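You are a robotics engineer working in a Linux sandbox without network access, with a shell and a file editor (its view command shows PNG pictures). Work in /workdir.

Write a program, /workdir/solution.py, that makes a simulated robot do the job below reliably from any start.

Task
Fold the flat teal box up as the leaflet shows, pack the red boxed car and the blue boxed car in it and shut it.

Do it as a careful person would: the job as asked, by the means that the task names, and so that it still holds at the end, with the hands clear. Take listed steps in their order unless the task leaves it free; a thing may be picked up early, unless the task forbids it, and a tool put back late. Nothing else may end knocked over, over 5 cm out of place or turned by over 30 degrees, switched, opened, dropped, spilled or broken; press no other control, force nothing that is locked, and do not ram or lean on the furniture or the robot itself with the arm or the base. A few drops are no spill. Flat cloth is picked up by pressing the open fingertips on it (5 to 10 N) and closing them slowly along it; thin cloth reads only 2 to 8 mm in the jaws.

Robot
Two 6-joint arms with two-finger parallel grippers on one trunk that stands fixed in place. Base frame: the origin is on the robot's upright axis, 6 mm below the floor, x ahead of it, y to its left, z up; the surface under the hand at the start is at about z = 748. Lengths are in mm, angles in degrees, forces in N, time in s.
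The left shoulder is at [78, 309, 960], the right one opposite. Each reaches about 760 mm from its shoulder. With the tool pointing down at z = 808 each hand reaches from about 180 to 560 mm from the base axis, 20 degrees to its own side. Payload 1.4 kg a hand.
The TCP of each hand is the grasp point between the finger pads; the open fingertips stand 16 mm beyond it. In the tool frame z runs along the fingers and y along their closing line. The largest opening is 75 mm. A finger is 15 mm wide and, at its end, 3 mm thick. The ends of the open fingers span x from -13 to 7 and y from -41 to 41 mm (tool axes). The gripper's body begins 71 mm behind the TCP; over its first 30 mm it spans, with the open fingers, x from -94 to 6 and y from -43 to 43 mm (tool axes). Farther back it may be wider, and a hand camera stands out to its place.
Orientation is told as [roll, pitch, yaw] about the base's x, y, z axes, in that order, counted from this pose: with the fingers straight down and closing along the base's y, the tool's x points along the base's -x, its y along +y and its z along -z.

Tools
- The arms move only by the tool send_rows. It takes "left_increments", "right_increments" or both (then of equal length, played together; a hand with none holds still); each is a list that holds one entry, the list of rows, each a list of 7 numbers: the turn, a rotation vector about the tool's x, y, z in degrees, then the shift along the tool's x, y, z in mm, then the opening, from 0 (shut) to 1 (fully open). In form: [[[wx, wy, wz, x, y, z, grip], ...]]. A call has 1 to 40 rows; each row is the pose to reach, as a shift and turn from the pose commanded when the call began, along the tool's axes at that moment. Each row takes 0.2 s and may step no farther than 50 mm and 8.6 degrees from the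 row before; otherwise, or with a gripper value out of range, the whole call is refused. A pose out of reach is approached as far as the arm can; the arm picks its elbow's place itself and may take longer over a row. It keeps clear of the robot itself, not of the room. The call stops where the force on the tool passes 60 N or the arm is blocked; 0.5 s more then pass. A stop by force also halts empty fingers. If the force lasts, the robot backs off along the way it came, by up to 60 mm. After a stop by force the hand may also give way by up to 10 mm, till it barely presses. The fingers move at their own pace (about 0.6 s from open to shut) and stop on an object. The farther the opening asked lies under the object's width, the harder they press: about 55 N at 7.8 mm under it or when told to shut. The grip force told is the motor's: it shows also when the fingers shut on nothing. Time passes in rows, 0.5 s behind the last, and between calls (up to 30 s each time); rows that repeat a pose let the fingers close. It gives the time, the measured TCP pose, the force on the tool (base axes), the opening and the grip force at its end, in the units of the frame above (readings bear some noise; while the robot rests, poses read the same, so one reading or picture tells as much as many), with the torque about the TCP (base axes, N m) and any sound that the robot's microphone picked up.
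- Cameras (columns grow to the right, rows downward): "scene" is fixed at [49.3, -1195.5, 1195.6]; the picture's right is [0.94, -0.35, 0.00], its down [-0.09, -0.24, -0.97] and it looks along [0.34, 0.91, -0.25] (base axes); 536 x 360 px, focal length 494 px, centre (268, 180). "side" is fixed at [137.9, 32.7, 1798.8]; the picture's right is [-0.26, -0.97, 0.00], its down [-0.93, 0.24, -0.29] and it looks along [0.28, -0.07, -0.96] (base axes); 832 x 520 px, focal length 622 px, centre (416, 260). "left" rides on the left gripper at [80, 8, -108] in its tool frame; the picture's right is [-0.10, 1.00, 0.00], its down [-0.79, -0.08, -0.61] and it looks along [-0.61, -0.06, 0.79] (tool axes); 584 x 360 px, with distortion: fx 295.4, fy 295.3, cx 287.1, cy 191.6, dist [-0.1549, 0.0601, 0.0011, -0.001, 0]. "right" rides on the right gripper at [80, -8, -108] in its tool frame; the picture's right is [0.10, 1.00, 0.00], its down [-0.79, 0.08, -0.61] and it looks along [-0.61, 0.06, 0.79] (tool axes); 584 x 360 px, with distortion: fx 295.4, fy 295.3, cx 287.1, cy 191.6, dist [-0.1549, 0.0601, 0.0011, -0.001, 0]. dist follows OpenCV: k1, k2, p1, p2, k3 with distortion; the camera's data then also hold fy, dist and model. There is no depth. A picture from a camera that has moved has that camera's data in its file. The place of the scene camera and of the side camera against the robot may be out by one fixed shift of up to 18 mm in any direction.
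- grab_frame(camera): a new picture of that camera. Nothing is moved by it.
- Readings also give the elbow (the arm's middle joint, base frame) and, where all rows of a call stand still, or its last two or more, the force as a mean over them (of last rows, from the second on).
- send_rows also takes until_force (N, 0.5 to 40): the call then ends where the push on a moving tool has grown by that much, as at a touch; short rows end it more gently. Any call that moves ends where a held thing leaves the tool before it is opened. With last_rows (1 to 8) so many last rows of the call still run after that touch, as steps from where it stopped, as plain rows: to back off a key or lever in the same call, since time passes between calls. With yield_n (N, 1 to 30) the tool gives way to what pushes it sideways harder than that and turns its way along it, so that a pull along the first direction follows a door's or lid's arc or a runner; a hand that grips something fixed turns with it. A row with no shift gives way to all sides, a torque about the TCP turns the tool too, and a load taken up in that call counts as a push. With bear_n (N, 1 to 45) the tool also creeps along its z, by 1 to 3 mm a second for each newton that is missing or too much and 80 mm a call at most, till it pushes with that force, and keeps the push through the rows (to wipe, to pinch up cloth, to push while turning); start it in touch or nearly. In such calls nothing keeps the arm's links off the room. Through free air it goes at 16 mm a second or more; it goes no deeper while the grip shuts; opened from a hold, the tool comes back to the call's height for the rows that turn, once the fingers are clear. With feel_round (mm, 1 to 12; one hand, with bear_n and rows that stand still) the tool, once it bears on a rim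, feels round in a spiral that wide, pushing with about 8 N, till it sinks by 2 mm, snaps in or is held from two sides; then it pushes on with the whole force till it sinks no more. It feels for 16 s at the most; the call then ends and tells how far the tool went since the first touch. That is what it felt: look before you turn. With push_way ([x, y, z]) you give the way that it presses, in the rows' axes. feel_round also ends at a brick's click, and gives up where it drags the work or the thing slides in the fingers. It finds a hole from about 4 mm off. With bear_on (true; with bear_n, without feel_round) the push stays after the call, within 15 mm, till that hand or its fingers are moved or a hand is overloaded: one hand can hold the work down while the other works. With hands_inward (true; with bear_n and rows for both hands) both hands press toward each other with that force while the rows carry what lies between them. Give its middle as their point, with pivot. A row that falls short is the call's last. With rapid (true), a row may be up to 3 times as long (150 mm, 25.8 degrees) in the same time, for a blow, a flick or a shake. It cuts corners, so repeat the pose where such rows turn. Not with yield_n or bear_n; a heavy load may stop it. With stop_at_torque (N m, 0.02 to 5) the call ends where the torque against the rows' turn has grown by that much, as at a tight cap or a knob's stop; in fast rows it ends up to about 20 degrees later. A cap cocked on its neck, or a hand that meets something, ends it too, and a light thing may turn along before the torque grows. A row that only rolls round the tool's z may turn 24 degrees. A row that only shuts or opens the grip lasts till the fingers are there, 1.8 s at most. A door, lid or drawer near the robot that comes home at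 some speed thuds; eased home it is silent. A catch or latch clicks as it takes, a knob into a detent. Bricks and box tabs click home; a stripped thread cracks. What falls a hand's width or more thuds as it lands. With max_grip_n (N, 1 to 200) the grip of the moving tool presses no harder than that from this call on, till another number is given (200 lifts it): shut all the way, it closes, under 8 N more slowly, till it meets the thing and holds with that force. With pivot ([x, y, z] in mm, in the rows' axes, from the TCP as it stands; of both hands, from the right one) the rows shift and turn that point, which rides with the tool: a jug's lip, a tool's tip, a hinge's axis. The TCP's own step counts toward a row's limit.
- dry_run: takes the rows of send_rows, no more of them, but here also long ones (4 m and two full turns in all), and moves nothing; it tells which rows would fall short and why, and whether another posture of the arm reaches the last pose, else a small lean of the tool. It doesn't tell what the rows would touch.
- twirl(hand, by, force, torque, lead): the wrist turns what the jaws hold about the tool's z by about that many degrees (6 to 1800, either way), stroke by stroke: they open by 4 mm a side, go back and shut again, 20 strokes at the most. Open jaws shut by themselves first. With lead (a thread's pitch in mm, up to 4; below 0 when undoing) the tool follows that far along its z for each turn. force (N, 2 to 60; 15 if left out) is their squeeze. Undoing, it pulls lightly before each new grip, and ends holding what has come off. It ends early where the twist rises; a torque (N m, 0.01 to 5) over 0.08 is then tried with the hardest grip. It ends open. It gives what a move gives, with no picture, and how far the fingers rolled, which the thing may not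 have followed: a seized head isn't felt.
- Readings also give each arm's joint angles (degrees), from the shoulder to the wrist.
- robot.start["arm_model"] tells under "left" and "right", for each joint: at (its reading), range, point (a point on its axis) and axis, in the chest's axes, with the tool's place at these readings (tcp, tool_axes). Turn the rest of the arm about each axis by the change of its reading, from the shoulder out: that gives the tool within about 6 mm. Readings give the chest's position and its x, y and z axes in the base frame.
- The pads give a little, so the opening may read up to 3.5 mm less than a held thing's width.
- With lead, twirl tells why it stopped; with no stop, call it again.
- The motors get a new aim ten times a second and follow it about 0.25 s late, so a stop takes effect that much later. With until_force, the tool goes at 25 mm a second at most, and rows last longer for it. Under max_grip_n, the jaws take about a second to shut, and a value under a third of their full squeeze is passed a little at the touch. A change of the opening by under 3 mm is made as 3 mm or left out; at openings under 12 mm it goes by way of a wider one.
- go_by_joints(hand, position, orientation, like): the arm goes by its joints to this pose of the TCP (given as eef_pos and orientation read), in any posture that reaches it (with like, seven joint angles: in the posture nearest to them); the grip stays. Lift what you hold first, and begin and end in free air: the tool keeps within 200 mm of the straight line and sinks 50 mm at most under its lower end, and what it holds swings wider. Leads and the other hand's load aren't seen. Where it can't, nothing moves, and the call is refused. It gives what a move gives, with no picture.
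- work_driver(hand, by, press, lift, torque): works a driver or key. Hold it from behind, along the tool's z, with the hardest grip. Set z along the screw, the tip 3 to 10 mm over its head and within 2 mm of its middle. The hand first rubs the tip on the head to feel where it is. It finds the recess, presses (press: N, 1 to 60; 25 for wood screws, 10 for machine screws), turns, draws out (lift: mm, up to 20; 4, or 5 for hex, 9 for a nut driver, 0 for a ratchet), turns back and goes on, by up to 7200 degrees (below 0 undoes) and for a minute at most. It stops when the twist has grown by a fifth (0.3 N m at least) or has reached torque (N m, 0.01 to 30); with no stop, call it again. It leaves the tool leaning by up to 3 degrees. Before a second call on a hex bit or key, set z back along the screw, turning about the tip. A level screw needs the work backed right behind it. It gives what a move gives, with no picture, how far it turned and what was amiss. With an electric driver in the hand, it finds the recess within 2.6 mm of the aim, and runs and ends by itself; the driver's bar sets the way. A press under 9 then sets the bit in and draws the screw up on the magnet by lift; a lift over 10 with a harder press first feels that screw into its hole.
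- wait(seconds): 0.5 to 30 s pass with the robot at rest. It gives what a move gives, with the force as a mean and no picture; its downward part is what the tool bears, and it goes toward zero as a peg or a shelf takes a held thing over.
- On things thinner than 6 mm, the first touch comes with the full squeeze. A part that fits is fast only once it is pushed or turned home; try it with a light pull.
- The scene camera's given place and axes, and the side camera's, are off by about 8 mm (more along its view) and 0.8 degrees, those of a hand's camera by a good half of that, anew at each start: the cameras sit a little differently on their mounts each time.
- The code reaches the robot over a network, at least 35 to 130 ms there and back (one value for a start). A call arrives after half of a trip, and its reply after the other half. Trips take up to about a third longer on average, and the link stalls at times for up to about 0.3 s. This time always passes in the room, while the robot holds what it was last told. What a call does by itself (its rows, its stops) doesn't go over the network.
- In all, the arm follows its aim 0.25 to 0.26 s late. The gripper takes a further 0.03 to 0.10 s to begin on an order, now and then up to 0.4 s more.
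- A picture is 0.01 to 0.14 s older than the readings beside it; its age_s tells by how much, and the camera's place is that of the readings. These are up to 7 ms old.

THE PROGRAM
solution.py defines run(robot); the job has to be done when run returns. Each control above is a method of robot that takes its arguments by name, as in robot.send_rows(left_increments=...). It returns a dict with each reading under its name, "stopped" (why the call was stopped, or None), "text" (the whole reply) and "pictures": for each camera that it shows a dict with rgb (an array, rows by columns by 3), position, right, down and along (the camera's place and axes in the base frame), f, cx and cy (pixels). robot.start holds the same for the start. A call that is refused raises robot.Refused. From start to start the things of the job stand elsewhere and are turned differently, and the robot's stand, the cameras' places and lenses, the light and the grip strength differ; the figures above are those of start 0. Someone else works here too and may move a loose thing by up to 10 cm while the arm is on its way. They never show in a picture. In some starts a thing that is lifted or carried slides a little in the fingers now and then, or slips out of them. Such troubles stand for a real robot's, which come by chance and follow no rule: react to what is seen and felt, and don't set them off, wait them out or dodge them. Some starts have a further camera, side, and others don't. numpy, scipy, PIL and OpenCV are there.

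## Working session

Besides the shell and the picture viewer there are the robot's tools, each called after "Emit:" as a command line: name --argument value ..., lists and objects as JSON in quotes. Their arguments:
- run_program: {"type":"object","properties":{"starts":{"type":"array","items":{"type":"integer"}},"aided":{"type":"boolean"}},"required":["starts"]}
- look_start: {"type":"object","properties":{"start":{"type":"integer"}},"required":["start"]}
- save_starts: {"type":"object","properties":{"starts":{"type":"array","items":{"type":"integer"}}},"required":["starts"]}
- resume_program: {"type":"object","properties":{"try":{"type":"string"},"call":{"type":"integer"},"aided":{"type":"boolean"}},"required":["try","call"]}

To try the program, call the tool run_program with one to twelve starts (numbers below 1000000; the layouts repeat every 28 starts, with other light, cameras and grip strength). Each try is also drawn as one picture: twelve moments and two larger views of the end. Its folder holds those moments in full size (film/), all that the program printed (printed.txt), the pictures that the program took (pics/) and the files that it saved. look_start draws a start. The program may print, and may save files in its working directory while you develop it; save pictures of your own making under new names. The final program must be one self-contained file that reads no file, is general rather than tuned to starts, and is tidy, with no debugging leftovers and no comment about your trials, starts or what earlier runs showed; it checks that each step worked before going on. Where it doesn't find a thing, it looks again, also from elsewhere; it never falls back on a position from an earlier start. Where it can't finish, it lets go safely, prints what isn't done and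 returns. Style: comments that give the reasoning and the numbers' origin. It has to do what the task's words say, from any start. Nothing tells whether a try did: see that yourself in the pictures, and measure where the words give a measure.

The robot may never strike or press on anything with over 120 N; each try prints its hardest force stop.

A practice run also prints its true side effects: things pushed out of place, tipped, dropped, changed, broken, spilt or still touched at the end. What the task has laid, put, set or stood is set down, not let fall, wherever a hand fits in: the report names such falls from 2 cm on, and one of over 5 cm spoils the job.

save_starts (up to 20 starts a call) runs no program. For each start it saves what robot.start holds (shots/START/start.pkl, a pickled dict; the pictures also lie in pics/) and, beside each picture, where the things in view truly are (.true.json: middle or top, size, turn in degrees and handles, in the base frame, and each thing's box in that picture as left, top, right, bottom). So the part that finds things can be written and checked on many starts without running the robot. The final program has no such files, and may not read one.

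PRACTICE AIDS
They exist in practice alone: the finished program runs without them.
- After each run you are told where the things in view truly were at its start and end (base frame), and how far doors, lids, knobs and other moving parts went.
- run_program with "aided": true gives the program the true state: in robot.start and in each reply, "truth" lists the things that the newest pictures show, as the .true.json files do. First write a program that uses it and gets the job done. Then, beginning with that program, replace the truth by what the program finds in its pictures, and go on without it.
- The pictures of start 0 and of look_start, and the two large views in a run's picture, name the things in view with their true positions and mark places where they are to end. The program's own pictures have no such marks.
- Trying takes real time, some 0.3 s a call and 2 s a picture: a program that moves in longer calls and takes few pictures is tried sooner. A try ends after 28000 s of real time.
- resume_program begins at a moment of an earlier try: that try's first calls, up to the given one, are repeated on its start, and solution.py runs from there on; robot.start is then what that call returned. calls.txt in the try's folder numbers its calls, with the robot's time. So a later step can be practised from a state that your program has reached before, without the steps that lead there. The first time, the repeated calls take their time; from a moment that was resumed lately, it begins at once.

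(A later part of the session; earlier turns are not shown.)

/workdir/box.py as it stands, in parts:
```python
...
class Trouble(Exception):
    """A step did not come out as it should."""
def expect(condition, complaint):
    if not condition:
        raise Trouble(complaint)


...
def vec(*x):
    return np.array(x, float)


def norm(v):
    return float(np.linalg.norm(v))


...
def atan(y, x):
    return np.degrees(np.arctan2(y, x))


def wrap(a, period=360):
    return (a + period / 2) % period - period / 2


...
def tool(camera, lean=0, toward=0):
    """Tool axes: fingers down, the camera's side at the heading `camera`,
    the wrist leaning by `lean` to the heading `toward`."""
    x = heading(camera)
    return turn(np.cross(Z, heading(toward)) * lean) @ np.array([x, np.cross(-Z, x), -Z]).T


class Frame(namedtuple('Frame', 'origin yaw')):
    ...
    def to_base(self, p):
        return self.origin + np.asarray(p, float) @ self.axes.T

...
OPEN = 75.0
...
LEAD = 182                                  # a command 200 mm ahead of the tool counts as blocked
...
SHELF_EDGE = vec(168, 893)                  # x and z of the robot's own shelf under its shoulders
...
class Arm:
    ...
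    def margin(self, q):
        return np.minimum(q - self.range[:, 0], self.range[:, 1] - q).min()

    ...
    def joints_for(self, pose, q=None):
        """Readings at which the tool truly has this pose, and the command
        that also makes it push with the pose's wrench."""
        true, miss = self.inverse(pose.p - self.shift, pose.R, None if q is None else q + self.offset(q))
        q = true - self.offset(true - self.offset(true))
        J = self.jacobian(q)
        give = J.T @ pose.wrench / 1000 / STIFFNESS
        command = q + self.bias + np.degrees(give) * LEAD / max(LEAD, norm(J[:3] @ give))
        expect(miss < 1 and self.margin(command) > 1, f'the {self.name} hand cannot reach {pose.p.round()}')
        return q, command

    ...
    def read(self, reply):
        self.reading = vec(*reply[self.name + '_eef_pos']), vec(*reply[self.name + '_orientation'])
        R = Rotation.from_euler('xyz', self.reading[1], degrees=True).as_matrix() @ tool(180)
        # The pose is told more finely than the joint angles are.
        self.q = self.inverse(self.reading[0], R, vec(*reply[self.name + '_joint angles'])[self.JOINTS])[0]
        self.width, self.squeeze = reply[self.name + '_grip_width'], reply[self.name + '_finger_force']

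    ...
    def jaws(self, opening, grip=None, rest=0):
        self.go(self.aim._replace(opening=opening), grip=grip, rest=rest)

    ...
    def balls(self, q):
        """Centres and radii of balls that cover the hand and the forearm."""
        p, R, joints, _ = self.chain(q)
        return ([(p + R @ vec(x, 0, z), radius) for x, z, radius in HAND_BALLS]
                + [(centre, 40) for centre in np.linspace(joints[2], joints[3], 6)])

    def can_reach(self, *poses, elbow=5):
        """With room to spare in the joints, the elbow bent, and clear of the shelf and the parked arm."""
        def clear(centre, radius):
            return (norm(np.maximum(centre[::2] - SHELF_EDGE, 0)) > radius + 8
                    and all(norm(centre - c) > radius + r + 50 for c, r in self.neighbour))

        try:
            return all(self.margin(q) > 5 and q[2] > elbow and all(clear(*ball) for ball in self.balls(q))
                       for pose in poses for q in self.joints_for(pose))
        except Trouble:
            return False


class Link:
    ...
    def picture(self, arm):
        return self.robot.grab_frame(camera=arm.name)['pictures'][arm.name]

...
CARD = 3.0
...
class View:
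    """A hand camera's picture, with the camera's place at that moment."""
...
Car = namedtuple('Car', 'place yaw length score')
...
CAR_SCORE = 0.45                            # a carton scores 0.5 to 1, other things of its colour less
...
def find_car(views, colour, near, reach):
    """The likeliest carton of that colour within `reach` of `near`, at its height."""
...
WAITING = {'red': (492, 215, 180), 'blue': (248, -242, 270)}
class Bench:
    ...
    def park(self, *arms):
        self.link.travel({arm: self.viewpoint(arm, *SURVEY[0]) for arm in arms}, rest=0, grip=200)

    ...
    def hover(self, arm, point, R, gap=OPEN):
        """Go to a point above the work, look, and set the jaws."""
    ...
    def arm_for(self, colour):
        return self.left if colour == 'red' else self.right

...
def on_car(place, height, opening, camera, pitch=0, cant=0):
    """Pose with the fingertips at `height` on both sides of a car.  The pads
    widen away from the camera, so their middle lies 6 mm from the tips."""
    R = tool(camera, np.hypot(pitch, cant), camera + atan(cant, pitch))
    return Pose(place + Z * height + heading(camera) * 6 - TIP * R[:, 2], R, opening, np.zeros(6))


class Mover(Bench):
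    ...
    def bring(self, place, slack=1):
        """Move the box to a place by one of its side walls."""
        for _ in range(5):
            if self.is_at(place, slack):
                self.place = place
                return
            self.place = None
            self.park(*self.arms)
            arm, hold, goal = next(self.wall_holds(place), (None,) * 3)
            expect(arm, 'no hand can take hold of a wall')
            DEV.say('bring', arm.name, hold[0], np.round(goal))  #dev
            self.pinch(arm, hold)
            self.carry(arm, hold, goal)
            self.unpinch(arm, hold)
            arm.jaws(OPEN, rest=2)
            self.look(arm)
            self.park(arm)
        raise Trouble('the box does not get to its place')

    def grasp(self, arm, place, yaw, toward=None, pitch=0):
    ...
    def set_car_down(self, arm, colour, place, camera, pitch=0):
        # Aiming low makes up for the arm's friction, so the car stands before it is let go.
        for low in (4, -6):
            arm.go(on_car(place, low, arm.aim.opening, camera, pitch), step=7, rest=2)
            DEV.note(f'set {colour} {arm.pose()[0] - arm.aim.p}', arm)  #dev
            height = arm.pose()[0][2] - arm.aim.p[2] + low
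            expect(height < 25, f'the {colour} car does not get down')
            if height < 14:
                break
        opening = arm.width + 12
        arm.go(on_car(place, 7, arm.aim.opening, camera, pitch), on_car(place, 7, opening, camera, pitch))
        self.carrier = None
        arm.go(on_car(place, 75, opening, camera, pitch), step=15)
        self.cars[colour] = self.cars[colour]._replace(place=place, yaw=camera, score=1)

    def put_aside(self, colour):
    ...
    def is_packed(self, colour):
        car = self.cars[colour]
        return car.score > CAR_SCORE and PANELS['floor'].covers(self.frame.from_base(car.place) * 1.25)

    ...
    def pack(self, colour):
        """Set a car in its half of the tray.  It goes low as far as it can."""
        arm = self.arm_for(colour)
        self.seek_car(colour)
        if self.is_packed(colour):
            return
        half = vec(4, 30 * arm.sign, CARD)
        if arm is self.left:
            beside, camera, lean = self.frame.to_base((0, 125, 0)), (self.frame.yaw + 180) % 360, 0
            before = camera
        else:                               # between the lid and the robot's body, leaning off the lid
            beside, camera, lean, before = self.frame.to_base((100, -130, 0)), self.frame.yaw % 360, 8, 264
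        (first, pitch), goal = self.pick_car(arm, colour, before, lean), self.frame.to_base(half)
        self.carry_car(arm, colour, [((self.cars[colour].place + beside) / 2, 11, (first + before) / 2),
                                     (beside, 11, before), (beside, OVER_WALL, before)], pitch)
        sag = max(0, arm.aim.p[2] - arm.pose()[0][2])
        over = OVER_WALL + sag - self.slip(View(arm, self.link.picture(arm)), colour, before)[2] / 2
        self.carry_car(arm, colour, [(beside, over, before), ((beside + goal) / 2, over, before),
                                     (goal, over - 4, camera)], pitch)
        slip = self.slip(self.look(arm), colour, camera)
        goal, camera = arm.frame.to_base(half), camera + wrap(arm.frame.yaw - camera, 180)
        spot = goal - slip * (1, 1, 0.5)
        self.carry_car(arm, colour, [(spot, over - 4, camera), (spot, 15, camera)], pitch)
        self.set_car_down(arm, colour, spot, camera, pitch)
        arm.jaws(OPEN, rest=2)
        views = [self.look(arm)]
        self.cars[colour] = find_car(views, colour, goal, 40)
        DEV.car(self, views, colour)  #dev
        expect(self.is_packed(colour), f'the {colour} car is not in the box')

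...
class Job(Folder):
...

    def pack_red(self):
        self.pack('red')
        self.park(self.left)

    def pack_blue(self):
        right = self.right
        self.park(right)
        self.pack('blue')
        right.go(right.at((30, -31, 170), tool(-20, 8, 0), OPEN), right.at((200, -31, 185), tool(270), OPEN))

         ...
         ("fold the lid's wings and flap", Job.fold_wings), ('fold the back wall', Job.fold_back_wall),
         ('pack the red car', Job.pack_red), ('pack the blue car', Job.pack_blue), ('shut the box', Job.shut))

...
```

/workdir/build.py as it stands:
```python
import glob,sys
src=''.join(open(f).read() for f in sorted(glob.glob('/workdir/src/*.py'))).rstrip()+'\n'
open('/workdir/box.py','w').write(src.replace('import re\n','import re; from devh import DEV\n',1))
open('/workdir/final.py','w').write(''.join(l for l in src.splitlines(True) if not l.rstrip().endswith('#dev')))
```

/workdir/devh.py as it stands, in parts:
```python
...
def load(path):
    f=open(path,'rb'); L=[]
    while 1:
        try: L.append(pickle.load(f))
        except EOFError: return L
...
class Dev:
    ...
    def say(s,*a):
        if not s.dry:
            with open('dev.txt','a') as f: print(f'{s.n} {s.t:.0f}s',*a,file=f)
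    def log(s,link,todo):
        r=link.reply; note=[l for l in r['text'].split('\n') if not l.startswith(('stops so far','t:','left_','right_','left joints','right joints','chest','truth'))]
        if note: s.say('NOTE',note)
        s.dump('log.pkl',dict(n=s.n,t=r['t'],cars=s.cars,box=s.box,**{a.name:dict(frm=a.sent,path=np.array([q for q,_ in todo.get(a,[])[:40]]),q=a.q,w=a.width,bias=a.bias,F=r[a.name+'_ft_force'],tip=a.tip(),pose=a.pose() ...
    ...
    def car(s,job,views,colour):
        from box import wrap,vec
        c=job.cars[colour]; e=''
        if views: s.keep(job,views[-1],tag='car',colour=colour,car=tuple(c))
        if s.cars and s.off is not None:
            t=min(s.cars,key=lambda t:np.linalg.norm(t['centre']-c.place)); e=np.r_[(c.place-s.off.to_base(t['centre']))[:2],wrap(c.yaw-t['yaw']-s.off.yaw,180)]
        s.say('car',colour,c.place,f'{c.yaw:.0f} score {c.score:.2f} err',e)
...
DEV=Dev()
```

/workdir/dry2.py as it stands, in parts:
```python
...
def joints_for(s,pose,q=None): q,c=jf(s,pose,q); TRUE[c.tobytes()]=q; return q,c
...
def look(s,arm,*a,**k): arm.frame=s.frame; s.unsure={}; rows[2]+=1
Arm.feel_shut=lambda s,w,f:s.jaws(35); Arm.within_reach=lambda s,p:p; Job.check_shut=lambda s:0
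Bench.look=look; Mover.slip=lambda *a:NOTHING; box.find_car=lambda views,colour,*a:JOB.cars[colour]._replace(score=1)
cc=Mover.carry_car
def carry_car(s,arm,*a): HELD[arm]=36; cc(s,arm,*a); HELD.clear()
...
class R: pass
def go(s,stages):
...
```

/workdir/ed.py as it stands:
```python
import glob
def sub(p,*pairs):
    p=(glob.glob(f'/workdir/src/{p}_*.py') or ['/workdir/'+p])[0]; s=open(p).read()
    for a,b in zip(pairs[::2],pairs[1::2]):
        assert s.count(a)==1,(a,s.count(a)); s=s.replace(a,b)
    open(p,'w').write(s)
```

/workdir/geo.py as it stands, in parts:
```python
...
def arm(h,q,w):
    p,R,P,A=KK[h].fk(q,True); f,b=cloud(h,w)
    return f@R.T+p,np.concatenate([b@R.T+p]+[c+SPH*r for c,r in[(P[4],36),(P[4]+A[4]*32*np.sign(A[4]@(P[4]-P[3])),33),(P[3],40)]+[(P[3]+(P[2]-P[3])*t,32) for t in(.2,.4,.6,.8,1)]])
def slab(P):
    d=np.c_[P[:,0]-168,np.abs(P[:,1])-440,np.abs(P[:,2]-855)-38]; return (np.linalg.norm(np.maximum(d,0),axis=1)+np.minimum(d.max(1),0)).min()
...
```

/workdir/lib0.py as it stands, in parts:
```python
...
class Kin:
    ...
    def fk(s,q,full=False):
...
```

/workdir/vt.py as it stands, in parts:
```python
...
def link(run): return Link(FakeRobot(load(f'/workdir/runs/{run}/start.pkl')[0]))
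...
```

```bash
cd /workdir && cat > t_body.py <<'E'
import geo,glob,re,sys,numpy as np
from devh import load
L={e['n']:e for e in load('runs/116_start346/log.pkl')}
for k,q in list(enumerate(L[344]['right']['path'],1))[14:26:1]:
    f,b=geo.arm('right',q,60); p,R,P,A=geo.KK['right'].fk(q,True)
    i=np.argmin([geo.slab(x[None]) for x in b]); print(k,q,'tcp',p,'elbow',P[2],'wrist',P[3],'slab',round(geo.slab(b)),b[i])
for run in sorted(glob.glob('runs/11[36]_*')):
    best=(99,)
    txt=open(run+'/dev.txt').read(); ns={int(n) for n in re.findall(r'^(\d+) \S+ (?:shut|broken|top|NOTE)',txt,re.M)}
    for e in load(run+'/log.pkl'):
        if e['n'] in ns:
            for h in('left','right'):
                for q in e[h]['path'][::4]: best=min(best,(round(geo.slab(geo.arm(h,q,60)[1])),e['n'],h))
    print(run[5:],best,re.findall(r'^(\d+) \S+ SAVED [67]',txt,re.M))
E
python t_body.py
```

```text
15 [ 37.4  38.7 126.8  27.3  81.7 -71.9] tcp [ 259.1 -169.9  708.3] elbow [ 207.2 -187.5 1165.8] wrist [ 302.1 -115.   943.8] slab 44 [211.4 -93.  807.8]
16 [ 37.4  39.4 127.1  28.   80.9 -71.8] tcp [ 250.9 -172.9  706.3] elbow [ 209.  -186.1 1164. ] wrist [ 301.1 -115.9  940. ] slab 40 [206.9 -95.2 806.8]
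17 [ 37.3  40.  127.4  28.8  80.  -71.7] tcp [ 242.8 -175.9  704.7] elbow [ 210.9 -184.8 1162.1] wrist [ 300.  -116.8  936.2] slab 36 [202.4 -97.3 806. ]
18 [ 37.3  40.7 127.7  29.5  79.1 -71.7] tcp [ 234.7 -178.8  703.3] elbow [ 212.7 -183.4 1160.2] wrist [ 298.9 -117.7  932.5] slab 32 [197.9 -99.4 805.4]
19 [ 37.3  41.3 127.9  30.2  78.2 -71.6] tcp [ 226.6 -181.7  702.1] elbow [ 214.5 -182.1 1158.2] wrist [ 297.7 -118.7  928.8] slab 28 [ 193.6 -101.4  804.8]
20 [ 37.3  41.9 128.2  30.9  77.3 -71.6] tcp [ 218.6 -184.6  701.2] elbow [ 216.3 -180.8 1156.3] wrist [ 296.5 -119.7  925.2] slab 25 [ 189.3 -103.4  804.4]
21 [ 37.3  42.6 128.5  31.6  76.5 -71.5] tcp [ 210.6 -187.4  700.6] elbow [ 218.  -179.5 1154.3] wrist [ 295.3 -120.7  921.6] slab 21 [ 185.2 -105.4  804.1]
22 [ 37.3  43.2 128.8  32.3  75.6 -71.5] tcp [ 202.7 -190.2  700.2] elbow [ 219.8 -178.3 1152.3] wrist [ 294.  -121.8  918. ] slab 19 [ 181.1 -107.3  803.9]
23 [ 37.1  43.6 128.2  32.1  75.9 -71.7] tcp [ 207.5 -188.3  698.5] elbow [ 221.  -178.1 1151.2] wrist [ 296.5 -121.   917.5] slab 22 [ 184.6 -105.9  802.3]
24 [ 37.1  43.6 128.2  32.1  75.9 -71.7] tcp [ 207.5 -188.3  698.5] elbow [ 221.  -178.1 1151.2] wrist [ 296.5 -121.   917.5] slab 22 [ 184.6 -105.9  802.3]
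25 [ 37.1  43.6 128.2  32.1  75.9 -71.7] tcp [ 207.5 -188.3  698.5] elbow [ 221.  -178.1 1151.2] wrist [ 296.5 -121.   917.5] slab 22 [ 184.6 -105.9  802.3]
26 [ 37.1  43.6 128.2  32.1  75.9 -71.7] tcp [ 207.5 -188.3  698.5] elbow [ 221.  -178.1 1151.2] wrist [ 296.5 -121.   917.5] slab 22 [ 184.6 -105.9  802.3]
113_start326 (28, 136, 'left') ['268', '384']
113_start336 (21, 148, 'right') ['270', '335']
113_start337 (21, 140, 'right') ['279', '344']
113_start338 (26, 146, 'left') ['351', '434']
113_start339 (22, 86, 'left') ['292', '357']
113_start340 (19, 127, 'left') ['283', '348']
113_start341 (19, 91, 'right') ['259', '324']
113_start344 (18, 162, 'left') ['316', '406']
113_start345 (30, 150, 'left') ['311', '384']
113_start347 (22, 135, 'left') ['267', '332']
113_start351 (22, 134, 'left') ['267', '332']
113_start359 (35, 134, 'left') ['265', '330']
116_start342 (42, 169, 'right') ['316', '381']
116_start343 (25, 140, 'right') ['274', '339']
116_start344 (17, 164, 'left') ['333', '456']
116_start346 (14, 166, 'left') ['337']
116_start347 (20, 127, 'left') ['260', '333']
116_start348 (32, 157, 'left') ['304', '369']
116_start349 (21, 157, 'right') ['300', '365']
116_start372 (18, 162, 'left') ['328', '393']
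116_start373 (25, 169, 'right') ['292', '357']
116_start375 (22, 161, 'left') ['303', '370']
116_start379 (25, 134, 'left') ['266', '340']
116_start387 (36, 155, 'left') ['294', '392']
```

```bash
cd /workdir && cat > t_body.py <<'E'
import geo,glob,re,sys,numpy as np,pickle
from devh import load
from box import *
job=pickle.load(open('runs/116_start346/state_6.pkl','rb'))[0]
def gap(a,q): 
    g=[(norm(np.maximum(c[::2]-SHELF_EDGE,0))-r,k,c.round().tolist()) for k,(c,r) in enumerate(a.balls(q))]; return min(g)
L={e['n']:e for e in load('runs/116_start346/log.pkl')}
for n in (344,416):
  for k,q in list(enumerate(L[n]['right']['path'],1))[19:23]: print(k,gap(job.right,q))
res=[]
for run in sorted(glob.glob('runs/11[01236]_*')):
    best=(99,); b6=(99,)
    txt=open(run+'/dev.txt').read(); ns={int(n) for n in re.findall(r'^(\d+) \S+ (?:shut|broken|top|NOTE)',txt,re.M)}
    n6=int((re.findall(r'^(\d+) \S+ SAVED 6',txt,re.M)+[9999])[0])
    for e in load(run+'/log.pkl'):
        if e['n'] in ns:
            for a in job.arms:
                for q in e[a.name]['path'][1::2]:
                    g=(*gap(a,q),e['n'],a.name[0])
                    if e['n']>n6: b6=min(b6,g)
                    else: best=min(best,g)
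    res.append((best,b6,run[5:]))
print([round(r[0][0]) for r in sorted(res)]); print(sorted(round(r[1][0]) for r in res))
for r in sorted(res)[:4]: print(r[0],r[2])
for r in sorted(res,key=lambda r:r[1])[:4]: print(r[1],r[2])
E
python t_body.py; grep -l "robot's body" runs/*/dev.txt
```

```text
20 (3.7972492572751833, 1, [234.0, -140.0, 764.0])
21 (-1.9059072860888762, 1, [228.0, -142.0, 763.0])
22 (-7.563571863671939, 1, [222.0, -145.0, 761.0])
23 (-3.5686575820693633, 1, [226.0, -143.0, 760.0])
20 (5.369869405524213, 1, [235.0, -140.0, 762.0])
21 (-0.39616369166111554, 1, [230.0, -142.0, 761.0])
22 (-5.689848221716204, 1, [224.0, -145.0, 759.0])
23 (-2.1204513384942345, 1, [228.0, -143.0, 758.0])
[-13, -9, -6, 2, 6, 8, 8, 8, 8, 8, 8, 8, 8, 9, 9, 9, 9, 9, 10, 10, 10, 10, 10, 11, 11, 11, 11, 11, 11, 12, 12, 12, 12, 13, 13, 13, 13, 13, 13, 13, 13, 14, 14, 14, 15, 15, 15, 16, 17, 18, 18, 19, 20, 20, 21, 24, 25, 25, 29, 30]
[-8, 2, 12, 13, 15, 15, 16, 16, 16, 17, 17, 18, 18, 18, 19, 19, 20, 20, 21, 21, 21, 21, 21, 22, 22, 23, 24, 25, 25, 25, 25, 25, 25, 25, 26, 26, 27, 28, 28, 29, 33, 35, 35, 36, 37, 38, 38, 39, 40, 41, 42, 42, 44, 44, 45, 47, 52, 64, 65, 99]
(-13.001608680424567, 4, [183.0, 100.0, 812.0], 85, 'l') 110_start311
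(-9.42973050291181, 1, [221.0, -104.0, 884.0], 235, 'r') 111_start314
(-6.292303716105039, 4, [190.0, 64.0, 801.0], 149, 'l') 110_start301
(2.2706652742206472, 4, [198.0, 153.0, 804.0], 166, 'l') 116_start346
(-7.613041762431521, 1, [222.0, -144.0, 761.0], 368, 'r') 116_start346
(2.470129179241809, 1, [232.0, -138.0, 766.0], 290, 'r') 113_start340
(11.524917199159347, 1, [242.0, -135.0, 771.0], 277, 'r') 113_start336
(13.371642875038873, 1, [243.0, -131.0, 766.0], 274, 'r') 113_start351
runs/061_start0/dev.txt
runs/061_start14/dev.txt
runs/064_start15/dev.txt
runs/110_start311/dev.txt
runs/111_start314/dev.txt
runs/116_start346/dev.txt
```

```bash
cd /workdir && python - <<'E'
from ed import sub
sub('b','''        command = q + self.bias + np.degrees(give) * LEAD / max(LEAD, norm(J[:3] @ give))
''','''        for share in np.linspace(1, 0.6, 17):           # the robot won't aim into its own body
            command = q + self.bias + share * np.degrees(give) * LEAD / max(LEAD, norm(J[:3] @ give))
            if not give.any() or self.shelf_gap(command) > 0:
                break
''',
'''        def clear(centre, radius):
            return (norm(np.maximum(centre[::2] - SHELF_EDGE, 0)) > radius + 8
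                    and all(norm(centre - c) > radius + r + 50 for c, r in self.neighbour))

        try:
            return all(self.margin(q) > 5 and q[2] > elbow and all(clear(*ball) for ball in self.balls(q))
                       for pose in poses for q in self.joints_for(pose))
''','''        def clear(q):
            return self.shelf_gap(q) > 8 and all(norm(a - b) > r + s + 50
                                                 for (a, r), (b, s) in product(self.balls(q), self.neighbour))

        try:
            return all(self.margin(q) > 5 and q[2] > elbow and clear(q)
                       for pose in poses for q in self.joints_for(pose))
''',
'''    def can_reach(self''','''    def shelf_gap(self, q):
        return min(norm(np.maximum(centre[::2] - SHELF_EDGE, 0)) - radius for centre, radius in self.balls(q))

    def can_reach(self''')
sub('h','''        arm.go(on_car(place, 75, opening, camera, pitch), step=15)
        self.cars[colour] = self.cars[colour]._replace(place=place, yaw=camera, score=1)
''','''        for low in (-6, -25, -35):          # a carton can cling to a pad: the open fingers wipe it off downward
            arm.go(arm.aim._replace(opening=opening), on_car(place, low, opening, camera, pitch), step=9, rest=1)
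            arm.go(on_car(place, 75, opening, camera, pitch), step=15)
            arm.jaws(OPEN, rest=2)
            views = [View(arm, self.link.picture(arm))]
            self.cars[colour], clinging = (find_car(views, colour, place + Z * height, 35) for height in (0, 67))
            DEV.car(self, views, colour)  #dev
            if clinging.score < max(self.cars[colour].score, CAR_SCORE + 0.08):
                return
            DEV.say('CLINGS', clinging.score)  #dev
        self.cars[colour] = clinging._replace(score=0)
        raise Trouble(f'the {colour} car clings to a finger')
''',
'''        arm.jaws(OPEN, rest=2)
        views = [self.look(arm)]
        self.cars[colour] = find_car(views, colour, goal, 40)
        DEV.car(self, views, colour)  #dev
        expect(self.is_packed(colour)''','''        expect(self.is_packed(colour)''',
'''        goal, camera = arm.frame.to_base(half), camera + wrap(arm.frame.yaw - camera, 180)
        spot = goal - slip * (1, 1, 0.5)
        self.carry_car(arm, colour, [(spot, over - 4, camera), (spot, 15, camera)], pitch)
        self.set_car_down(arm, colour, spot, camera, pitch)
''','''        goal, camera = arm.frame.to_base(half) - slip * (1, 1, 0.5), camera + wrap(arm.frame.yaw - camera, 180)
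        self.carry_car(arm, colour, [(goal, over - 4, camera), (goal, 15, camera)], pitch)
        self.set_car_down(arm, colour, goal, camera, pitch)
''','half = vec(4, 30 * arm.sign, CARD)','half = vec(3, 30 * arm.sign, CARD)')
sub('j','''    def pack_red(self):
        self.pack('red')
        self.park(self.left)

    def pack_blue(self):
        right = self.right
        self.park(right)
        self.pack('blue')
''','''    def pack_cars(self):
        right = self.right
        self.pack('red')
        self.park(self.left)
        self.park(right)
        self.pack('blue')
        views = [self.hover(right, vec(10, -5, 95), tool(0, 8, 0))]
        DEV.say('both', [round(find_car(views, c, right.frame.origin + Z * CARD, 45).score, 2) for c in WAITING])  #dev
        for colour in WAITING:
            self.cars[colour] = find_car(views, colour, right.frame.origin + Z * CARD, 45)
        expect(all(map(self.is_packed, WAITING)), 'not both cars are in the box')
''',"""('pack the red car', Job.pack_red), ('pack the blue car', Job.pack_blue), ('shut""","""('pack the cars', Job.pack_cars), ('shut""")
s=open('dry2.py').read()
s=s.replace("box.find_car=lambda views,colour,*a:JOB.cars[colour]._replace(score=1)","box.find_car=lambda views,colour,near,r:JOB.cars[colour]._replace(score=1) if r!=35 else Car(near,atan(*JOB.arm_for(colour).aim.R[1::-1,0]),86,1.*(near[2]<JOB.frame.origin[2]+30))")
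open('dry2.py','w').write(s)
E
python build.py;  python dry2.py full 6 | grep -i "pack\|aside\|TROU"; EDGE=252 python dry2.py full 11 | grep -i "pack\|aside\|blue\|TROU"| cut -c1-200; sed -n 153,330p src/i_fold.py | grep -v '#dev'
```

```text
6 lay_out:1911 put_aside:1381 carry_car:1336 r 12/30 tip[-187. -232.   19.] shelf-1
            force = normal * np.interp(angle, (65, 133, 140, 150, 160), (0, 4.5, 9, 15, 16)) * share - Z * down
            return point, tool(180, np.interp(angle, (30, 120, 170), (45, 28, 15)), 90), 0, None, force

        for _ in range(3):
            first = min(45, self.angles['left wall'] - 20)
            point, R = push(first)[:2]
            self.hover(arm, point + Z * 65, R, 0)
            if self.angles['left wall'] > 80:
                return
            self.hold_down(self.right, 0, -25)
            arm.go(*(arm.at(*push(angle)) for angle in np.r_[first, sweep(first, peak, 5.1)]), step=12, rest=1)
            for down in range(2, 13, 2):
                if arm.tip()[2] < 17.5:
                    break
                arm.go(arm.at(*push(peak, 1, down)), rest=1)
            self.worked('left wall', peak)
            for name in ('left front ear', 'left back ear'):
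                self.angles[name] = -35
                self.loose[name] = self.unsure[name] = (-60, 5)
            point, R = push(60)[:2]
            arm.go(*(arm.at(*push(angle, 0.5)) for angle in range(peak, 59, -8)), arm.at(point + Z * 65, R), step=12)
            self.lift_off(self.right)
        raise Trouble('the left wall does not stay upright')

    def fold_ear(self, arm, name, enough, helper=None):
        """Push an ear round with the side of the shut fingers."""
        side, stroke = name.split()[0], np.array(EAR_STROKES[name])
        wall, sign, peak = side + ' wall', 1 if side == 'left' else -1, stroke[-1, 0]

        def push(angle, share=1, clear=0):
            camera, lean, toward, reach, height = (np.interp(angle, stroke[:, 0], row) for row in stroke.T[1:])
            R = tool(camera, lean, toward)
            point, normal = Shape({wall: self.angles[wall], name: angle}).touch(
                name, reach, sign * (PANELS[wall].hinge + height), R)
            return point - normal * clear, R, 0, None, normal * share * (0.7 + max(angle, 0) / 140)

        for _ in range(4):
            point, R = push(min(self.angles[name], 70), 0, 9)[:2]
            self.hover(arm, point + Z * 55, R, 0)
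            if self.angles[name] > enough:
                return
            if helper:
                self.hold_down(helper, 25, 15)
            first = self.angles[name]
            point, R = push(first, 0, 9)[:2]
            arm.go(arm.at(point + Z * 45, R), arm.at(point, R), step=12)
            self.worked(name, peak)
            arm.go(*(arm.at(*push(angle)) for angle in sweep(first, peak, 8)), rest=2)
            free = self.angles[name] - 18
            point, R = push(free)[:2]
            arm.go(*(arm.at(*push(angle, 0)) for angle in sweep(peak, free, 10)), arm.at(point + Z * 55, R), step=15)
            if helper:
                self.lift_off(helper)
                self.park(helper)
            peak = min(peak + 6, 174)
        raise Trouble(f'the {name} does not stay folded')

    def raise_front_wall(self):
        """Tip the tray, get a finger under the front and lift it.  The right
        hand keeps its wall leaning out until the front wall has the ears."""
        left, right = self.arms
        self.hover(left, vec(-178, ROLL_LINE, 65), rolling_tool(25), 0)
        right.go(right.at(*wall_hold(80)), right.at(*tipped(wall_hold(80), 69, 15)), step=6, swing=3, rest=1)
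        left.go(*(left.at((u, ROLL_LINE, z), rolling_tool(pitch))
                  for u, z, pitch in ((-170, 35, 30), (-162, 17, 36), (-139, 16, 36))), step=10, rest=1)
        right.go(right.at(*wall_hold(80), force=-Z * 2), step=4, swing=2, rest=1)
        self.worked('front wall', 85)
        poses, top, inner = [], self.angles['wall top'], self.angles['inner wall']
        for angle, pitch in ((25, 36), (45, 34), (70, 28)):
            point, normal = on_inner_wall((angle, top + 3, inner + 2), 25)
            poses.append(left.at(point, rolling_tool(pitch), force=normal * 2))
        left.go(*poses, step=6, rest=1)
        right.go(right.at(*wall_hold(94), force=-Z * 5), swing=3, rest=1)
        self.angles.update({'right wall': 92, 'wall top': top + 6, 'inner wall': inner + 6,
                            'left front ear': 84, 'right front ear': 88})
        # The right wrist yields to its wall's spring, which shifts the box by this much.
        left.frame = Frame(left.frame.to_base((5, 3, 0)), left.frame.yaw - 2)
        self.frame = self.on_table(*left.frame.origin[:2], left.frame.yaw)

    def gather_front_wall(self):
        """Push up a front that was curled before and has sunk back."""
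        left, right = self.arms
        self.hover(left, vec(-165, ROLL_LINE, 90), rolling_tool(25), 50)
        left.go(*(left.at((u, ROLL_LINE, 26), rolling_tool(pitch), 50, -U, U * push)
                  for u, pitch, push in ((-170, 30, 0), (-130, 42, 0), (-88, 48, 1))), step=7, rest=1)
        right.go(right.at(*wall_hold(94), force=-Z * 5), swing=3, rest=1)

    def bend_wall_top(self):
        """Push the upright front over, along an arc about its top crease.
        Returns the force that this takes."""
        left, right = self.arms
        holds, force = [(right, right.aim)], 2.5
        for top, inner, pitch in BENDS:
            point = on_inner_wall((90, top, inner))[0]
            way = on_inner_wall((90, top - 8, inner))[1]    # the card trails, and the finger must not slide down it
            force = left.shove(point, way, rolling_tool(pitch), force, 10, 46, U, holds)
            expect(force > 1 and norm((left.tip(U) - point)[::2]) < 13, 'the front wall does not bend over')
            self.worked('wall top', top)
            self.curled = top > 50
        return force

    def roll_inner_wall(self):
        """Bend the top over, then take both walls between the fingers and
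        draw the inner one down."""
        arm = self.left
        if self.curled:
            self.gather_front_wall()
            force, draws = 2, DRAWS
        else:
            self.raise_front_wall()
            force, draws = self.bend_wall_top(), DRAWS[3:]
        self.worked('inner wall', 122)
        # With the rear finger held against the front wall, the other cannot slide off.
        for top, inner, pitch in draws:
            point, normal = on_inner_wall((90, top, inner))
            gap = (point[0] + 70.5) / cos(pitch) - 1
            arm.go(arm.at(point, rolling_tool(pitch), gap, U, normal * force + U * 3 - Z * 2 * (top > 80)),
                   step=5, rest=1)
        # The tabs are longer than the wall is high and wedge against the floor.
        # Rocking the hand back while it squeezes lifts the inner wall over that.
        for _ in range(4):
            arm.go(arm.at((gap / 2 - 71, ROLL_LINE, 21), rolling_tool(-10), gap, force=-Z * 4), swing=3, rest=1)
            arm.go(*(arm.at((-65, ROLL_LINE, 21), rolling_tool(pitch), force=U * 2 - Z * 4) for pitch in (-10, 4, 0)),
                   step=4, swing=2, rest=2)
            gap = arm.width + 5
            if arm.width < 10:
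                break
        expect(6 < arm.width < 11, 'the inner wall does not lie against the front wall')

    @staticmethod
    def press_front(arm, v, camera):
        """Press on the front's top.  The sloping backs of the fingers lie across it, so they can't miss."""
        R, spot = tool(camera, 44, camera - 180), vec(-66.5, v, 43) + heading(camera) * 10.5
        arm.go(arm.at(spot + Z * 35, R), arm.at(spot + Z * 14, R), rest=1)
        arm.go(arm.at(spot, R), arm.at(spot, R, force=-Z * 28), step=6, rest=2)
        arm.go(arm.at(spot, R), arm.at(spot + Z * 16, R), arm.at(spot + Z * 45 - heading(camera) * 25, R))

    def lock_tabs(self):
        """With the tabs over their slots, a press on the wall's top drives them in."""
        left, right = self.arms
        self.unpinch(right, wall_hold(92))
        right.frame = self.frame
        R, spot, way = tool(180, 35, -16), vec(-77, -55, 43), U * 0.1 - Z
        right.go(right.at(spot + (20, -10, 30), R), right.at(spot + Z * 16, R), rest=2)
        right.go(right.at(spot, R), right.at(spot, R, force=way * 6), step=6, rest=1)
        right.go(right.at(spot, R, force=way * 22), rest=1)
        # The pinch holds the inner wall up.  Pinched anew, it drags the tabs into the slots.
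        for opening in (12.5, 0, 12.5, 0):
            left.jaws(opening, rest=2)
        left.go(left.at((-65, ROLL_LINE, 21), rolling_tool(0)))
        left.jaws(24, rest=1)
        right.go(right.at(spot + Z * 2, R), right.at(spot + Z * 16, R), right.at(spot + (25, -10, 45), R))
        left.go(left.at(FRONT_HOLD[0] - FRONT_HOLD[1][:, 2] * 65, FRONT_HOLD[1], 24), step=20)
        self.park(left)
        for v in (-10, 25, -35):
            self.press_front(right, v, 180)
            if self.link.clicks > 1:
                break
        right.go(right.at((130, -130, 130), tool(240, 10, 0), OPEN))
```

```bash
cd /workdir && for r in 116_start346 113_start340; do echo == $r; awk '/SAVED 4/,/SAVED 8/' runs/$r/dev.txt | grep -E "WT[0-9]|IW[0-9]|heard|SAVED|press|lock" | grep -v shove | sed -E 's/\[ +/[/g; s/ +/ /g' | cut -c1-150 | tail -24; done; sed -n '/def press_front/,$p' src/i_fold.py | grep '#dev'
```

```text
== 116_start346
321 574s look r 0.97/220 [-1.2 -0.3 -0.2 -0.4] WT90/84~3.0 IW90/96~3.0
327 588s look r 0.96/201 [0.7 -1.1 0.3 0.8] WT90/84~3.0 IW90/96~3.0 RBE?90/90~0.7
330 593s look r 0.97/66 [-1.3 -0.6 -0.9 -0.2] WT90/84~3.0 IW90/96~3.0
336 607s look r 0.96/202 [1.3 -0.1 0.2 -0.5] WT90/84~3.0 IW90/96~3.0 LBE?90/91~0.5
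337 609s SAVED 6
341 620s look r 0.94/174 [-1.2 -1. 0.6 1. ] WT90/84~3.0 IW90/96~3.0
354 644s let go WT82
356 646s look l 0.98/319 [-0.6 0.6 0.3 0.5] WT90/82~3.0 IW90/96~3.0 LBE?90/91~1.1 RBE?89/90~1.4
359 652s look l 0.99/161 [-2. -3.3 -0.7 0.4] WT90/82~3.0 IW90/96~3.0
362 658s pinched [-66.3 25. 20.9] 8.6 g46 <380 53 734 -76 0> IW98
365 663s look r 0.96/180 [-1. -0.7 0.4 1. ] WT90/82~3.0 IW90/98~3.0
378 686s let go WT81
380 689s look l 0.99/322 [-0.3 0.8 0.4 0.7] WT90/81~2.9 IW90/98~2.9 LBE?91/91~1.0 RBE?89/90~1.4
383 695s look l 0.98/157 [-2.1 -2.9 -0.9 0.6] WT90/81~3.0 IW90/98~3.0
386 700s pinched [-64.6 25. 21.4] 8.6 g47 <380 53 733 -75 0> IW100
389 705s look r 0.95/180 [-0.9 -0.9 0.5 0.2] WT90/81~3.0 IW90/100~3.0
402 729s let go WT79
404 731s look l 0.98/321 [-0. 0.3 0.3 -0.1] WT90/79~3.0 IW90/100~3.0 LBE?91/91~1.1 RBE?90/90~1.4
407 737s look l 0.98/156 [-2.3 -3.3 -0.5 -0.1] WT90/79~3.0 IW90/100~3.0
413 747s look r 0.96/179 [-1.2 -1.3 0.4 0.4] WT90/79~3.0 IW90/102~3.0
428 774s look l 0.99/321 [-0.9 1.3 0.4 0.1] WT90/78~2.9 IW90/101~2.9 LBE?91/91~1.1 RBE?89/90~1.4
431 779s look l 0.98/157 [-2.5 -2.8 -0.7 0. ] WT90/78~3.0 IW90/101~3.0
434 785s pinched [-65.6 24.5 21.4] 8.6 g44 <380 53 734 -75 0> IW103 WT77
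437 790s look r 0.98/161 [-1.1 -0.9 0.3 0.6] WT90/77~3.0 IW90/103~3.0
== 113_start340
256 441s home [-76.5 -17.3 34. ] 0.0 g40 IW98 WT82
258 447s SAVED 5
260 450s look l 0.96/156 [-2.3 -0.9 -0.4 0.7] WT90/81~3.0 IW90/98~3.0
263 455s pinched [-66.2 27.1 22.6] 8.6 g51 <409 22 736 -49 0> IW100
267 463s look r 0.96/201 [-1.7 -1.5 -1.6 -0.1] WT90/80~3.0 IW90/100~3.0
270 472s ear [29.7 -62.6 21.5] [29.2 -67.5 23.3] 0.0 g40 <329 47 738 -65 1> RBE172 WT80
273 476s look r 0.98/139 [0.4 -1.7 -1.7 -0. ] WT90/80~3.0 IW90/100~3.0 RBE?90/90~0.6
276 481s look r 0.95/104 [0.2 0.6 -2.1 0.1] WT90/80~3.0 IW90/100~3.0
282 494s look r 0.93/166 [-0.7 -1.2 -0.9 0.2] WT90/80~3.0 IW90/100~3.0 LBE?90/91~0.6
283 496s SAVED 6
287 506s look r 0.91/144 [-4. -1. -1.3 0.1] WT90/80~3.0 IW90/100~3.0
295 526s look r 0.98/161 [-3.2 -1.8 0.1 1. ] WT90/80~3.0 IW90/100~3.0 RW?28/28~1.6
304 546s look r 0.99/149 [-2.9 -1.7 0.3 1. ] WT90/80~3.0 IW90/100~3.0 RW?90/90~0.8
309 554s look r 0.97/154 [-0.6 -0.2 -1.3 0.7] WT90/80~3.0 IW90/101~3.0
317 575s look r 0.93/151 [-0.7 -0.7 -1.5 0.2] WT90/80~3.0 IW90/101~3.0 LW?35/34~1.5
326 597s look r 0.89/186 [-0.7 -0.5 -1.4 0.3] WT90/80~3.0 IW90/101~3.0 LW?94/95~0.6
330 603s look r 0.98/194 [-1.2 -0.6 -2.1 0.1] WT90/80~3.0 IW90/101~3.0
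338 623s look r 0.99/185 [-0.1 -0.9 -1.9 0.2] WT90/80~3.0 IW90/101~3.0 FL?38/37~1.6
347 642s look r 0.98/183 [-0.6 -0.8 -2. 0.4] WT90/79~3.0 IW90/101~3.0 FL?66/65~1.2
348 644s SAVED 7
351 646s look r 0.96/119 [0.9 -3.7 -1.7 0.2] WT90/79~3.0 IW90/101~3.0
363 674s look l 0.95/148 [0.5 0.9 0.7 0.3] WT90/77~3.0 IW90/101~3.0 BW?36/38~2.6
366 684s home [-61. -9.3 41.6] 0.0 g37 <332 32 736 -65 0> IW97 WT83
367 688s SAVED 8
        DEV.note('home', arm)  #dev
        DEV.note('on', right)  #dev
        DEV.note('pressed', right)  #dev
            DEV.note('anew', left)  #dev
        DEV.note('let go', right)  #dev
        DEV.note('locked', right)  #dev
        DEV.note('off', right)  #dev
```

```bash
cd /workdir && for r in 116_start346 113_start340 116_start347; do echo == $r; awk '/ on \[/,/SAVED 5/' runs/$r/dev.txt | sed -E 's/\[ +/[/g; s/ +/ /g' | cut -c1-120; done; python - <<'E'
import glob,re
from devh import load
for run in sorted(glob.glob('runs/11[36]_*')):
    txt=open(run+'/dev.txt').read(); n5=int(re.findall(r'^(\d+) \S+ SAVED 5',txt,re.M)[0]); L=load(run+'/looks.pkl')
    a=[l for l in L if l['n']>n5][0]['ang']; b=L[-1]['ang']
    print(run[5:],'clicks',txt.count('click'),'presses',txt.count(' home '),a['WT'],a['IW'],'end',b['WT'],b['IW'],end=' | ')
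E
```

```text
== 116_start346
298 527s on [-75. -54.8 47. ] 0.0 g2 <410 18 734 -50 1> 
299 529s pressed [-73.2 -59.6 42.5] 0.0 g2 <410 17 734 -50 1> 
300 531s anew [-63.3 26. 24. ] 12.4 g0 <411 18 733 -49 0> IW102 LFE90 RS88 WT72
301 532s anew [-63.6 26. 24. ] 8.4 g56 <412 17 734 -49 1> IW108
302 534s anew [-63.6 26.1 24. ] 12.7 g0 <412 17 733 -49 0> IW103 WT76
303 535s anew [-63. 26.2 24. ] 8.6 g55 <413 17 734 -49 0> 
305 538s let go [-71.2 -59.6 40.4] 0.0 g3 <413 17 733 -49 0> 
306 541s locked [-50.9 -65.7 82.9] 0.0 g2 WT75
310 551s NOTE ['heard: click, click']
310 551s home [-73.6 -14.1 38.5] 0.0 g3 <414 18 733 -49 0> IW95 WT86
311 554s off [-52.9 -10.7 83.8] 0.0 g3 <414 19 733 -49 0> 
312 557s SAVED 5
== 113_start340
244 414s on [-76.6 -54.3 46.6] 0.0 g40 
245 416s pressed [-76.5 -60.6 40.5] 0.0 g40 WT48
246 418s anew [-65.2 26.8 29.7] 13.1 g3 <409 21 736 -50 0> IW100 RFE90 RS88 WT66
247 424s anew [-67. 26.6 29.3] 9.0 g26 IW111 WT69
248 425s anew [-65.1 28. 26.8] 12.8 g1 IW106 WT72
249 426s anew [-67. 27.5 24.3] 8.6 g52 LS88
251 428s let go [-77.1 -63.2 38. ] 0.0 g40 IW104 WT75
252 431s locked [-53.2 -66.2 83.2] 0.0 g40 IW108 WT71
256 441s NOTE ['heard: click, click']
256 441s home [-76.5 -17.3 34. ] 0.0 g40 IW98 WT82
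257 444s off [-55.9 -11.2 84.2] 0.0 g40 
258 447s SAVED 5
== 116_start347
221 411s on [-74.4 -54.7 46.7] 0.0 g7 <405 23 747 -50 0> 
222 413s pressed [-72.3 -57.6 42.4] 0.0 g8 <405 23 747 -51 0> 
223 415s anew [-63.2 26.4 21.8] 12.5 g3 <405 23 746 -50 0> IW101 RS88 WT71
224 416s anew [-64.7 26.1 21.9] 8.6 g38 IW111 WT69
225 417s anew [-63.3 26.7 18.1] 12.8 g1 IW103 WT76
226 419s anew [-64.8 26.6 18. ] 8.6 g54 <405 22 746 -51 0> 
228 421s let go [-72. -57.8 40.7] 0.0 g8 
229 424s locked [-52.4 -66.1 82.5] 0.0 g8 
233 434s NOTE ['heard: click, click']
233 434s home [-72.9 -13.1 37.9] 0.0 g7 IW96 RFE91 WT84
234 437s off [-53.3 -11.4 82.1] 0.0 g8 
235 440s SAVED 5
113_start326 clicks 2 presses 2 84.1 94.9 end 87.8 91.3 | 113_start336 clicks 2 presses 2 84.4 94.6 end 88.7 90.4 | 113_start337 clicks 2 presses 2 83.8 95.2 end 88.8 90.2 | 113_start338 clicks 2 presses 2 86.0 93.0 end 89.3 89.7 | 113_start339 clicks 2 presses 2 84.5 94.5 end 91.0 88.1 | 113_start340 clicks 2 presses 2 80.6 98.3 end 82.7 96.3 | 113_start341 clicks 2 presses 2 84.7 94.3 end 89.6 89.4 | 113_start344 clicks 2 presses 2 85.5 93.5 end 88.4 90.6 | 113_start345 clicks 2 presses 2 83.7 95.3 end 89.4 89.6 | 113_start347 clicks 2 presses 2 83.8 95.2 end 86.1 92.9 | 113_start351 clicks 2 presses 2 85.2 93.8 end 88.5 90.6 | 113_start359 clicks 2 presses 2 85.2 93.8 end 88.6 90.4 | 116_start342 clicks 2 presses 2 84.7 94.3 end 91.1 87.9 | 116_start343 clicks 2 presses 2 85.5 93.5 end 90.3 88.8 | 116_start344 clicks 2 presses 2 85.1 93.9 end 87.9 91.1 | 116_start346 clicks 2 presses 1 84.4 94.6 end 77.4 103.0 | 116_start347 clicks 2 presses 2 83.5 95.4 end 88.2 90.8 | 116_start348 clicks 2 presses 2 85.0 94.0 end 88.0 91.1 | 116_start349 clicks 2 presses 2 84.2 94.8 end 88.6 90.4 | 116_start372 clicks 2 presses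 2 86.0 93.1 end 91.3 87.7 | 116_start373 clicks 2 presses 2 84.8 94.2 end 88.4 90.6 | 116_start375 clicks 2 presses 2 85.1 93.9 end 89.1 90.0 | 116_start379 clicks 2 presses 2 84.3 94.7 end 89.7 89.4 | 116_start387 clicks 2 presses 2 84.7 94.3 end 88.4 90.6 | 
```

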